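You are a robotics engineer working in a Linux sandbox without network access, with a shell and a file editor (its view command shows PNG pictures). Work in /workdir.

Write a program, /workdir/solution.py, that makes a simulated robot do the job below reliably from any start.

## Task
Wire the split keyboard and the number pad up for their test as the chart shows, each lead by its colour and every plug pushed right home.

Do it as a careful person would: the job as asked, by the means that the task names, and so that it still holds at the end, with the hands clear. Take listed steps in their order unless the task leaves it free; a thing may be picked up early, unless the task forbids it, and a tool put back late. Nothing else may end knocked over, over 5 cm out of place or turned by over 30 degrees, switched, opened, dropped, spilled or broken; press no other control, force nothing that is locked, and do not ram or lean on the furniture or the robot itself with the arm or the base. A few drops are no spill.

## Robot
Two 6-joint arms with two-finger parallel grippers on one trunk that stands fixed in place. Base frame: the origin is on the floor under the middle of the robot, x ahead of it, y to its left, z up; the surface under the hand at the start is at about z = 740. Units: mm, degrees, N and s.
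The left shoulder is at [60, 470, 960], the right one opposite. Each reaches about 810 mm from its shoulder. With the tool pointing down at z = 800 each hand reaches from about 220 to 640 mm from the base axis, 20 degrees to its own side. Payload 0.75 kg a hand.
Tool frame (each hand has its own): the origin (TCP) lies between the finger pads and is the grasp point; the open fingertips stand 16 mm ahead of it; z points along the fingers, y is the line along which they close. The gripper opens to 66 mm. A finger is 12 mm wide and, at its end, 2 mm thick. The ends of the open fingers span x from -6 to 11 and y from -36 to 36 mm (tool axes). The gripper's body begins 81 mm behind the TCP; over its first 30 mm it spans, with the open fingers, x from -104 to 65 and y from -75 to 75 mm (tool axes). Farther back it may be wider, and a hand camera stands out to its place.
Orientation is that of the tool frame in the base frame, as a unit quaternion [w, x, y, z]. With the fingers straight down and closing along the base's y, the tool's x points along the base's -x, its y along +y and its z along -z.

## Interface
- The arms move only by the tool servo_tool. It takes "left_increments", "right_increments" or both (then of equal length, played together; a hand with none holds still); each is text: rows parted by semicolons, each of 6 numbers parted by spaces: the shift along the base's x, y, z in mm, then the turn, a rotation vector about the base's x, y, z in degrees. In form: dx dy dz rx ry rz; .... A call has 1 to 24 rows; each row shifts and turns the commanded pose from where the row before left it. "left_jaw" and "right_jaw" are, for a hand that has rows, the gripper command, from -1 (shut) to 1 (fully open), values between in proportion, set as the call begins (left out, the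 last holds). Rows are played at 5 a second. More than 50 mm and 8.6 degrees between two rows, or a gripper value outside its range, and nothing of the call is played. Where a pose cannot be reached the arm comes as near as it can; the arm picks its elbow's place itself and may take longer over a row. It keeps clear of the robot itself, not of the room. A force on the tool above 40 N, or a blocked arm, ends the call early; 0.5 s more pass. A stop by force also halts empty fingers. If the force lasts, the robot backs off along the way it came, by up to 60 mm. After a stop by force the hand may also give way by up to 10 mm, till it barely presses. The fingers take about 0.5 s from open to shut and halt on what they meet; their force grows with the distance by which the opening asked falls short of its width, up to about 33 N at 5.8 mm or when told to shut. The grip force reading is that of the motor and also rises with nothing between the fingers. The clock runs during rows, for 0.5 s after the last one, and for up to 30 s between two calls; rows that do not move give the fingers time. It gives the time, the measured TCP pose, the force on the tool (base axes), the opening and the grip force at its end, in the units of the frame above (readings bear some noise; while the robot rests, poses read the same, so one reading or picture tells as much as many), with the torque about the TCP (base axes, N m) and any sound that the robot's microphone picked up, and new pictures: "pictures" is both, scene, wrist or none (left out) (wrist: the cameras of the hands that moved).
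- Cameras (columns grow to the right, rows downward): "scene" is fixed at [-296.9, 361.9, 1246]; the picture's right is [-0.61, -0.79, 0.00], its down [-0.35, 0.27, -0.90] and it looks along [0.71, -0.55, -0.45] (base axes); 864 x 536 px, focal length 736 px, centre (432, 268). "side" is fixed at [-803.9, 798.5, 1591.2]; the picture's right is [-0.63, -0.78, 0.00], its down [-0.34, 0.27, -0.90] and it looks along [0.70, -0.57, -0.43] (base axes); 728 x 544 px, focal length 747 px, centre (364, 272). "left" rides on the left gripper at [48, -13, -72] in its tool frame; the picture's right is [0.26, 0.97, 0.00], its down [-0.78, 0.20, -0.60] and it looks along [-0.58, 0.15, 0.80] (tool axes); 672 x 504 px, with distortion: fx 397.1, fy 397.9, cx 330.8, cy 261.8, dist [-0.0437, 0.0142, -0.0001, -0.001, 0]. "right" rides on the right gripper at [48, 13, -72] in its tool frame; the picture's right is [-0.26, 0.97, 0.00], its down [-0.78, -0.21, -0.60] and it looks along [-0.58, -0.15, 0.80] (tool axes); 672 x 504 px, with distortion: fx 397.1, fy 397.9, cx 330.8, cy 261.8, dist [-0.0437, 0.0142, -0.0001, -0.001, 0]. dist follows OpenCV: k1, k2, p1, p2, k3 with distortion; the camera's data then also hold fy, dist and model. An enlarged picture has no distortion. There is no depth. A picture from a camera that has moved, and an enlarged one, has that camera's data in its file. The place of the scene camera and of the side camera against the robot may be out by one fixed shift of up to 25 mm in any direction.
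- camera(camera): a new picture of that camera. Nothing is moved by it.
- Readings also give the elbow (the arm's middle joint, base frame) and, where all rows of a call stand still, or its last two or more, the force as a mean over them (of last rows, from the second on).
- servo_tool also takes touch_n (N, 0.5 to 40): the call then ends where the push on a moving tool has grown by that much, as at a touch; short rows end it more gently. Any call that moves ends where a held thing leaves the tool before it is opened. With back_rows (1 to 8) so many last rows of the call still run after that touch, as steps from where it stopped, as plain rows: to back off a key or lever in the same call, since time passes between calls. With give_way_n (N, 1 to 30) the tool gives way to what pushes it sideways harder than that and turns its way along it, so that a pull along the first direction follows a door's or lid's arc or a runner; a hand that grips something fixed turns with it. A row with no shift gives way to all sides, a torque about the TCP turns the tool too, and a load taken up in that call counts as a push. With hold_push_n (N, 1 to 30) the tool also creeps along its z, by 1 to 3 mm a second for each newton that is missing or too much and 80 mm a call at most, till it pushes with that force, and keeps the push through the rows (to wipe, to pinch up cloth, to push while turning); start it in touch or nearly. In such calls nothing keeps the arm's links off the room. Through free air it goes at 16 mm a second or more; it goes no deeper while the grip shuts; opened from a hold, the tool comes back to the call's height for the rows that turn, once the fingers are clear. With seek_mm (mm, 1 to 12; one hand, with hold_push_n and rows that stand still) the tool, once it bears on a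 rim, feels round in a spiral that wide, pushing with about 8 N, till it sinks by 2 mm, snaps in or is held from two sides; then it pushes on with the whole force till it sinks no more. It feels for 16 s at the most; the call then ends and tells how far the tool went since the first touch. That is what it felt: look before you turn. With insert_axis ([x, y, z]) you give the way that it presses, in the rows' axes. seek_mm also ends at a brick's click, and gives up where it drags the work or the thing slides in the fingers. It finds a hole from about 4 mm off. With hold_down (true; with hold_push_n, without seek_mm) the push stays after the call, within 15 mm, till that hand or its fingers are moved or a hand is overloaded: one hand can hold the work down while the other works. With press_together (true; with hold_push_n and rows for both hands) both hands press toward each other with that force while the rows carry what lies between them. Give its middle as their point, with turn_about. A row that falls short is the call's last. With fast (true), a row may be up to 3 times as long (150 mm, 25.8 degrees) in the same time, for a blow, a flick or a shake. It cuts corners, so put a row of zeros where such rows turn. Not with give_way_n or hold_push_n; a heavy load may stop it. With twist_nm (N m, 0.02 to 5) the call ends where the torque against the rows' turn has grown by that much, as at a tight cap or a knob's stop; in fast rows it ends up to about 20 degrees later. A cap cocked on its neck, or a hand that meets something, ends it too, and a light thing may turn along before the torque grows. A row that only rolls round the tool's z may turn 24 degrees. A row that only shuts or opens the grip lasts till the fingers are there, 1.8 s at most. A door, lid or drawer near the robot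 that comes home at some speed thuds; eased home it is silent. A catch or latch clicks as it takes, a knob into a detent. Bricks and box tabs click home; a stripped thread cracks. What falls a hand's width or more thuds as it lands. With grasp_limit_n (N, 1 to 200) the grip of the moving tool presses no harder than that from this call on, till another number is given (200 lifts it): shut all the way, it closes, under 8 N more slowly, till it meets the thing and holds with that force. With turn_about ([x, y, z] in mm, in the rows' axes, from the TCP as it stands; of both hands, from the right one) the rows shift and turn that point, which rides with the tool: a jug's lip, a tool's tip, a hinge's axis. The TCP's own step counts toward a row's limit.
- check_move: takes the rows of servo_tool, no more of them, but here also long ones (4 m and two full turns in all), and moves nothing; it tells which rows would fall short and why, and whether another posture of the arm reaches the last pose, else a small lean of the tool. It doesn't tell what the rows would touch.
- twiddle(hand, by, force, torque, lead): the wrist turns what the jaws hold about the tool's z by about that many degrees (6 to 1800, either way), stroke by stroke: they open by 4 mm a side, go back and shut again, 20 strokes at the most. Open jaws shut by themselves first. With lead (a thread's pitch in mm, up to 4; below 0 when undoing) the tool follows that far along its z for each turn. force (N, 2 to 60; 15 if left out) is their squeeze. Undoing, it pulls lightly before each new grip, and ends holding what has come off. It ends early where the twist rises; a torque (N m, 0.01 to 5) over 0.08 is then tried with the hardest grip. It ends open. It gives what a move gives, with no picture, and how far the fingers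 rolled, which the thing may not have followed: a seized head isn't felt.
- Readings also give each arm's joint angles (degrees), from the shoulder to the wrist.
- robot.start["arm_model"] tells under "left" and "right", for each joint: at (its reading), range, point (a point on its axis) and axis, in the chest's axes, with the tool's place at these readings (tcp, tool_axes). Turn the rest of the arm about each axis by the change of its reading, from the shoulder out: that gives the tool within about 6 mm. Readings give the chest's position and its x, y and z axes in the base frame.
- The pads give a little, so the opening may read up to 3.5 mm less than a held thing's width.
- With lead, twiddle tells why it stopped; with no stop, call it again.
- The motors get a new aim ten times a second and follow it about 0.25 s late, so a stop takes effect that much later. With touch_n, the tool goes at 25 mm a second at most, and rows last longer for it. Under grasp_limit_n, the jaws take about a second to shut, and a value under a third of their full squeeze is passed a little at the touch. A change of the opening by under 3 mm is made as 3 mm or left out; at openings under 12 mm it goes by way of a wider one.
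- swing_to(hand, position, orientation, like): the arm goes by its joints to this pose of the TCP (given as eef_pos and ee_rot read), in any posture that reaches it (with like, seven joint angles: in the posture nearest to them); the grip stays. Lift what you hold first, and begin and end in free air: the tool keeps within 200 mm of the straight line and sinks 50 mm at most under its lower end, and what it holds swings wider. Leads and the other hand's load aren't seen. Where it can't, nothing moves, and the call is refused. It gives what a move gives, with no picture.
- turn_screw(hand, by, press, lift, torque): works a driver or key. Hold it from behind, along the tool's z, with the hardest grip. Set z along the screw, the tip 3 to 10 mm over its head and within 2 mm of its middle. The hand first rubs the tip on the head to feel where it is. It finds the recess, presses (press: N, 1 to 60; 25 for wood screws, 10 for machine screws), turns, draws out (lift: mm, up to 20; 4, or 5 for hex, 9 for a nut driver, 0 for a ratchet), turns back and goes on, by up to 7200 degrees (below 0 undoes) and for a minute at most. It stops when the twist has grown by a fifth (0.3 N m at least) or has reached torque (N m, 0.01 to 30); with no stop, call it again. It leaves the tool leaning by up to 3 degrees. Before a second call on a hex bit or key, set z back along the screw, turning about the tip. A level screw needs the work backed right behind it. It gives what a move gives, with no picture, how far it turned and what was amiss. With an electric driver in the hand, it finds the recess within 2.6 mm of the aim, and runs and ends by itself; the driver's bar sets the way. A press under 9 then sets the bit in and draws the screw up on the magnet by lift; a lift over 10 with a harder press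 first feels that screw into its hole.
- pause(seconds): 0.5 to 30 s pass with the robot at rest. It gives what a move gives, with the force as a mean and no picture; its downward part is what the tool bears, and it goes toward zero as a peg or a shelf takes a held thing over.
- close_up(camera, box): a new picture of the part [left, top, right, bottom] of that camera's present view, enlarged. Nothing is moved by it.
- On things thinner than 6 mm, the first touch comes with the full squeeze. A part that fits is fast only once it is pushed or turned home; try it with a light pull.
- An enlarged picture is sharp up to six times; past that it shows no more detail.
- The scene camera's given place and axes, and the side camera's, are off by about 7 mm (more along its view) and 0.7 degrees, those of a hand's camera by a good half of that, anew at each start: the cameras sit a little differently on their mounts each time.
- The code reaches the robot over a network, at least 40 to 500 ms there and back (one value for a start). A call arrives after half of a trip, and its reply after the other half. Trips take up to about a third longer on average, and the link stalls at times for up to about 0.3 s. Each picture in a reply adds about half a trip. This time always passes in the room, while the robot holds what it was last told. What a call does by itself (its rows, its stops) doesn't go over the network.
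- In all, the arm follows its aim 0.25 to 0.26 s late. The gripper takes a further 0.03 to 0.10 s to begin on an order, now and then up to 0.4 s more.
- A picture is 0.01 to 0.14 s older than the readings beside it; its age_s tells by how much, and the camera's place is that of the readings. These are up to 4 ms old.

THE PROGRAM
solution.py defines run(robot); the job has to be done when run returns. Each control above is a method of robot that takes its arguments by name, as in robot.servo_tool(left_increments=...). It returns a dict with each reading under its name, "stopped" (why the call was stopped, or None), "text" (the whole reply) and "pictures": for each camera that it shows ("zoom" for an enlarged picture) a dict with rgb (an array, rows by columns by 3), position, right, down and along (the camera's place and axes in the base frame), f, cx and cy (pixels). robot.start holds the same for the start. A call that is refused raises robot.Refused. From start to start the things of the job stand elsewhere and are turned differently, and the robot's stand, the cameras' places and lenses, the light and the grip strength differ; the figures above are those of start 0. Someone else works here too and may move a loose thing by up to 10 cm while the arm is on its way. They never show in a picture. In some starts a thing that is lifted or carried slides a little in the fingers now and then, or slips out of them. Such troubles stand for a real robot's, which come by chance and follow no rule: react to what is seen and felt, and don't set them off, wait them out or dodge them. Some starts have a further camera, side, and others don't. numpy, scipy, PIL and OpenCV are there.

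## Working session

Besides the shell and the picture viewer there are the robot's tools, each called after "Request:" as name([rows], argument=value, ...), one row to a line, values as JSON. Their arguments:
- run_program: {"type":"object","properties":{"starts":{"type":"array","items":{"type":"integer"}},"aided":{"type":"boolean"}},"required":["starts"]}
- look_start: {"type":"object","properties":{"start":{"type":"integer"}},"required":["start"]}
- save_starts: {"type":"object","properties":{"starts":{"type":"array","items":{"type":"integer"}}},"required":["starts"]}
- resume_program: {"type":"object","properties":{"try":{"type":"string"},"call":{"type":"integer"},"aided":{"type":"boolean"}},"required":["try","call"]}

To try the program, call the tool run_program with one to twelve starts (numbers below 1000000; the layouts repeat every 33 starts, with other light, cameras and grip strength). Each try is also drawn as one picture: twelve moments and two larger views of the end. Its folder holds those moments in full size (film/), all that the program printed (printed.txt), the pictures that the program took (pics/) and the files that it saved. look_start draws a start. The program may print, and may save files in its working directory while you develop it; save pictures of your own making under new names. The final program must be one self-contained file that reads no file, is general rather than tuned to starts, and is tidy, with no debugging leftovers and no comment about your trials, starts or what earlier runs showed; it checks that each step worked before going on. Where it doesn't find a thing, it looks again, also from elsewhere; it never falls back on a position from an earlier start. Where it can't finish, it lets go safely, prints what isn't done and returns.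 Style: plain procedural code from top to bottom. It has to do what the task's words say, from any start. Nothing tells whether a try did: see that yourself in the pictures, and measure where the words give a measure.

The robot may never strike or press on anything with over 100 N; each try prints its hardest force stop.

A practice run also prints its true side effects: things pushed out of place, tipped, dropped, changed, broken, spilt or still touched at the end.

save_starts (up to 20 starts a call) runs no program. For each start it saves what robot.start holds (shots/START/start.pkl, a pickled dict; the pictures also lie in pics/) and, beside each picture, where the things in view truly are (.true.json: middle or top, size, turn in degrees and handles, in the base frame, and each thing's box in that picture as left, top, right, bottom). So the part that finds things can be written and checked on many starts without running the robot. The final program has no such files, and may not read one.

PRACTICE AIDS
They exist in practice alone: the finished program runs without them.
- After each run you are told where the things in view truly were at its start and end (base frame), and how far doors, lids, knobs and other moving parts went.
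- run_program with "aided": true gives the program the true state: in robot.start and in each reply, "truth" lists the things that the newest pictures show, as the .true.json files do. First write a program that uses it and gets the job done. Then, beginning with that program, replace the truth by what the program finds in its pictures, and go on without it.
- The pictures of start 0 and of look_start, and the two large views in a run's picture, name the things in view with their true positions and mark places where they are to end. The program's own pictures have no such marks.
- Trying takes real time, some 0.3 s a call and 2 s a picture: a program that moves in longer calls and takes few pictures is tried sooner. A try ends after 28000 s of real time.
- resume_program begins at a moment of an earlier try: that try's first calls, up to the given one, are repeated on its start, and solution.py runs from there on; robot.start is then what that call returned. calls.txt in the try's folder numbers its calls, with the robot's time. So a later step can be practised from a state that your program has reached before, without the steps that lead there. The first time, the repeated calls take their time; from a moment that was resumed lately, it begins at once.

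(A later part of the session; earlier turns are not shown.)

View /workdir/tmp/final0.png

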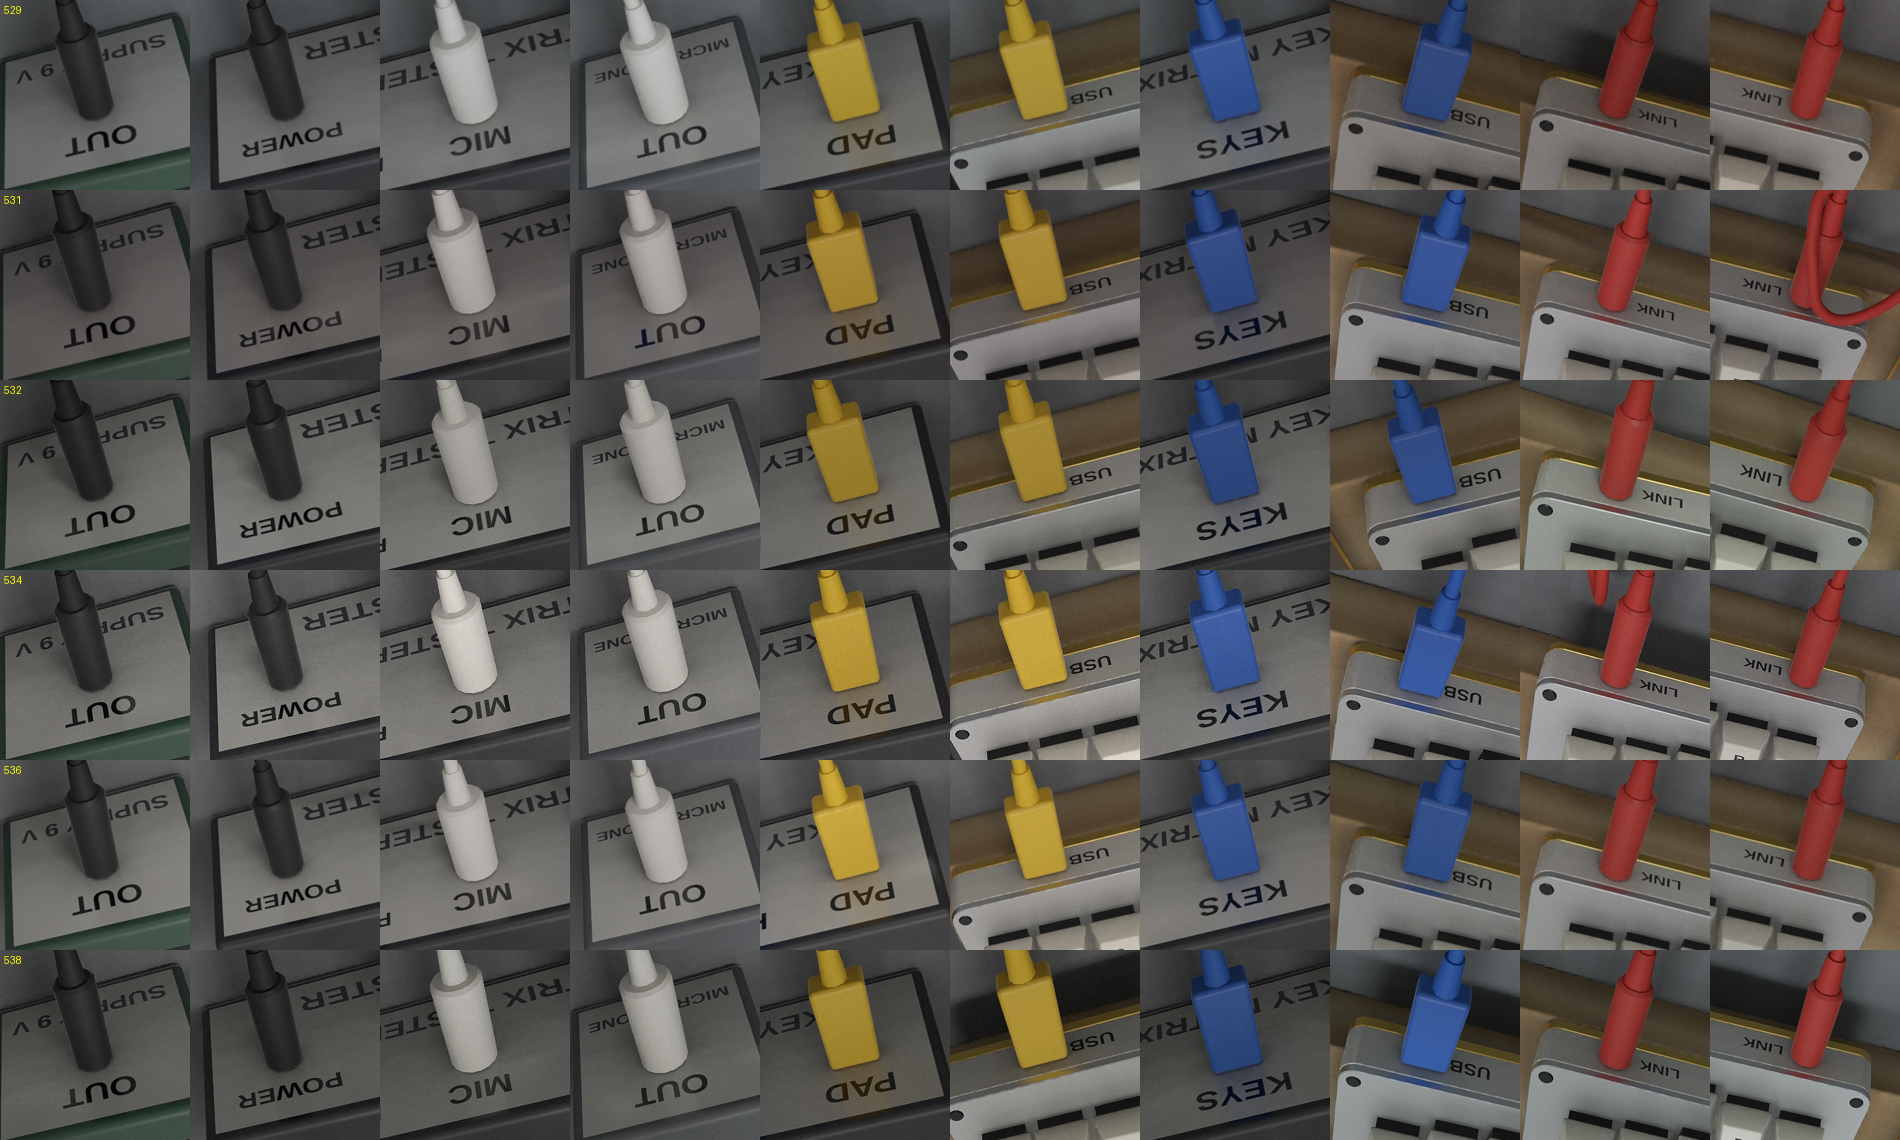

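View /workdir/tmp/final1.png

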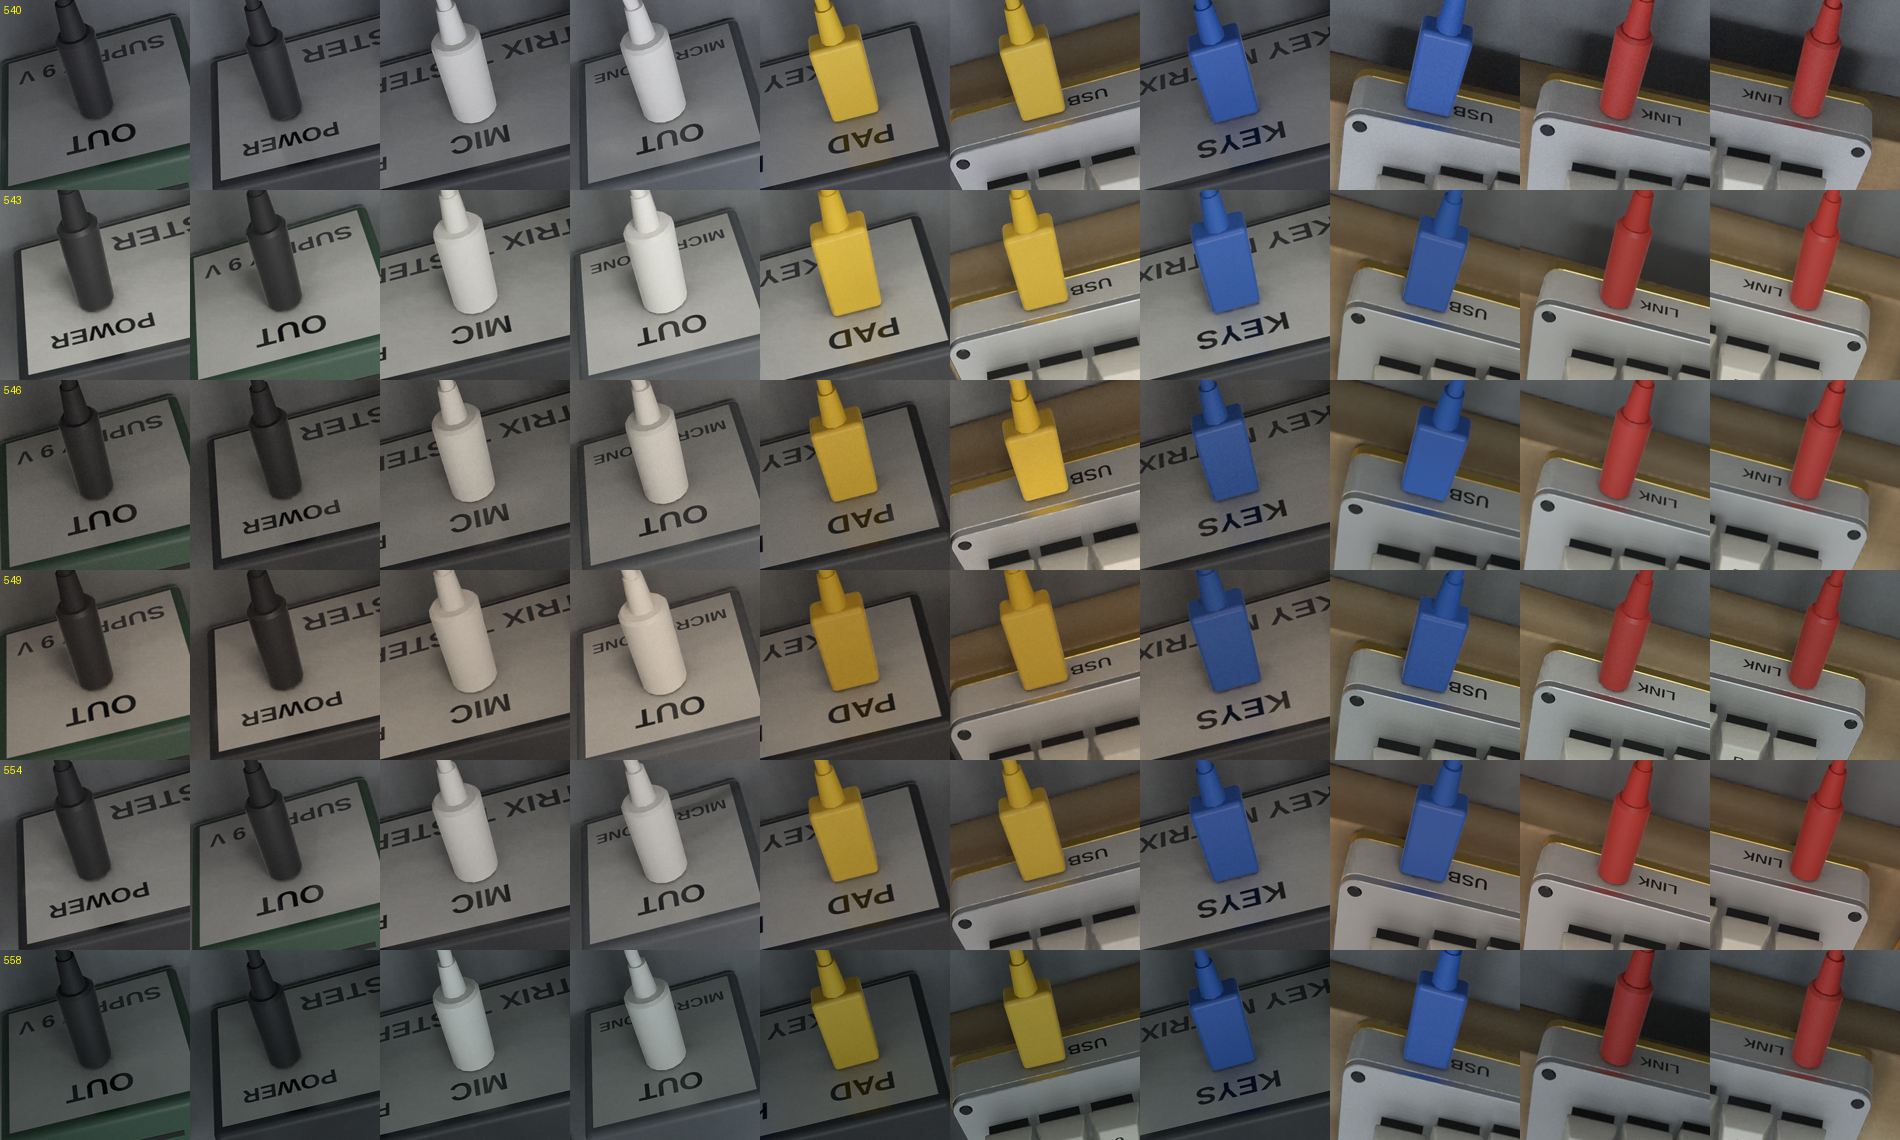

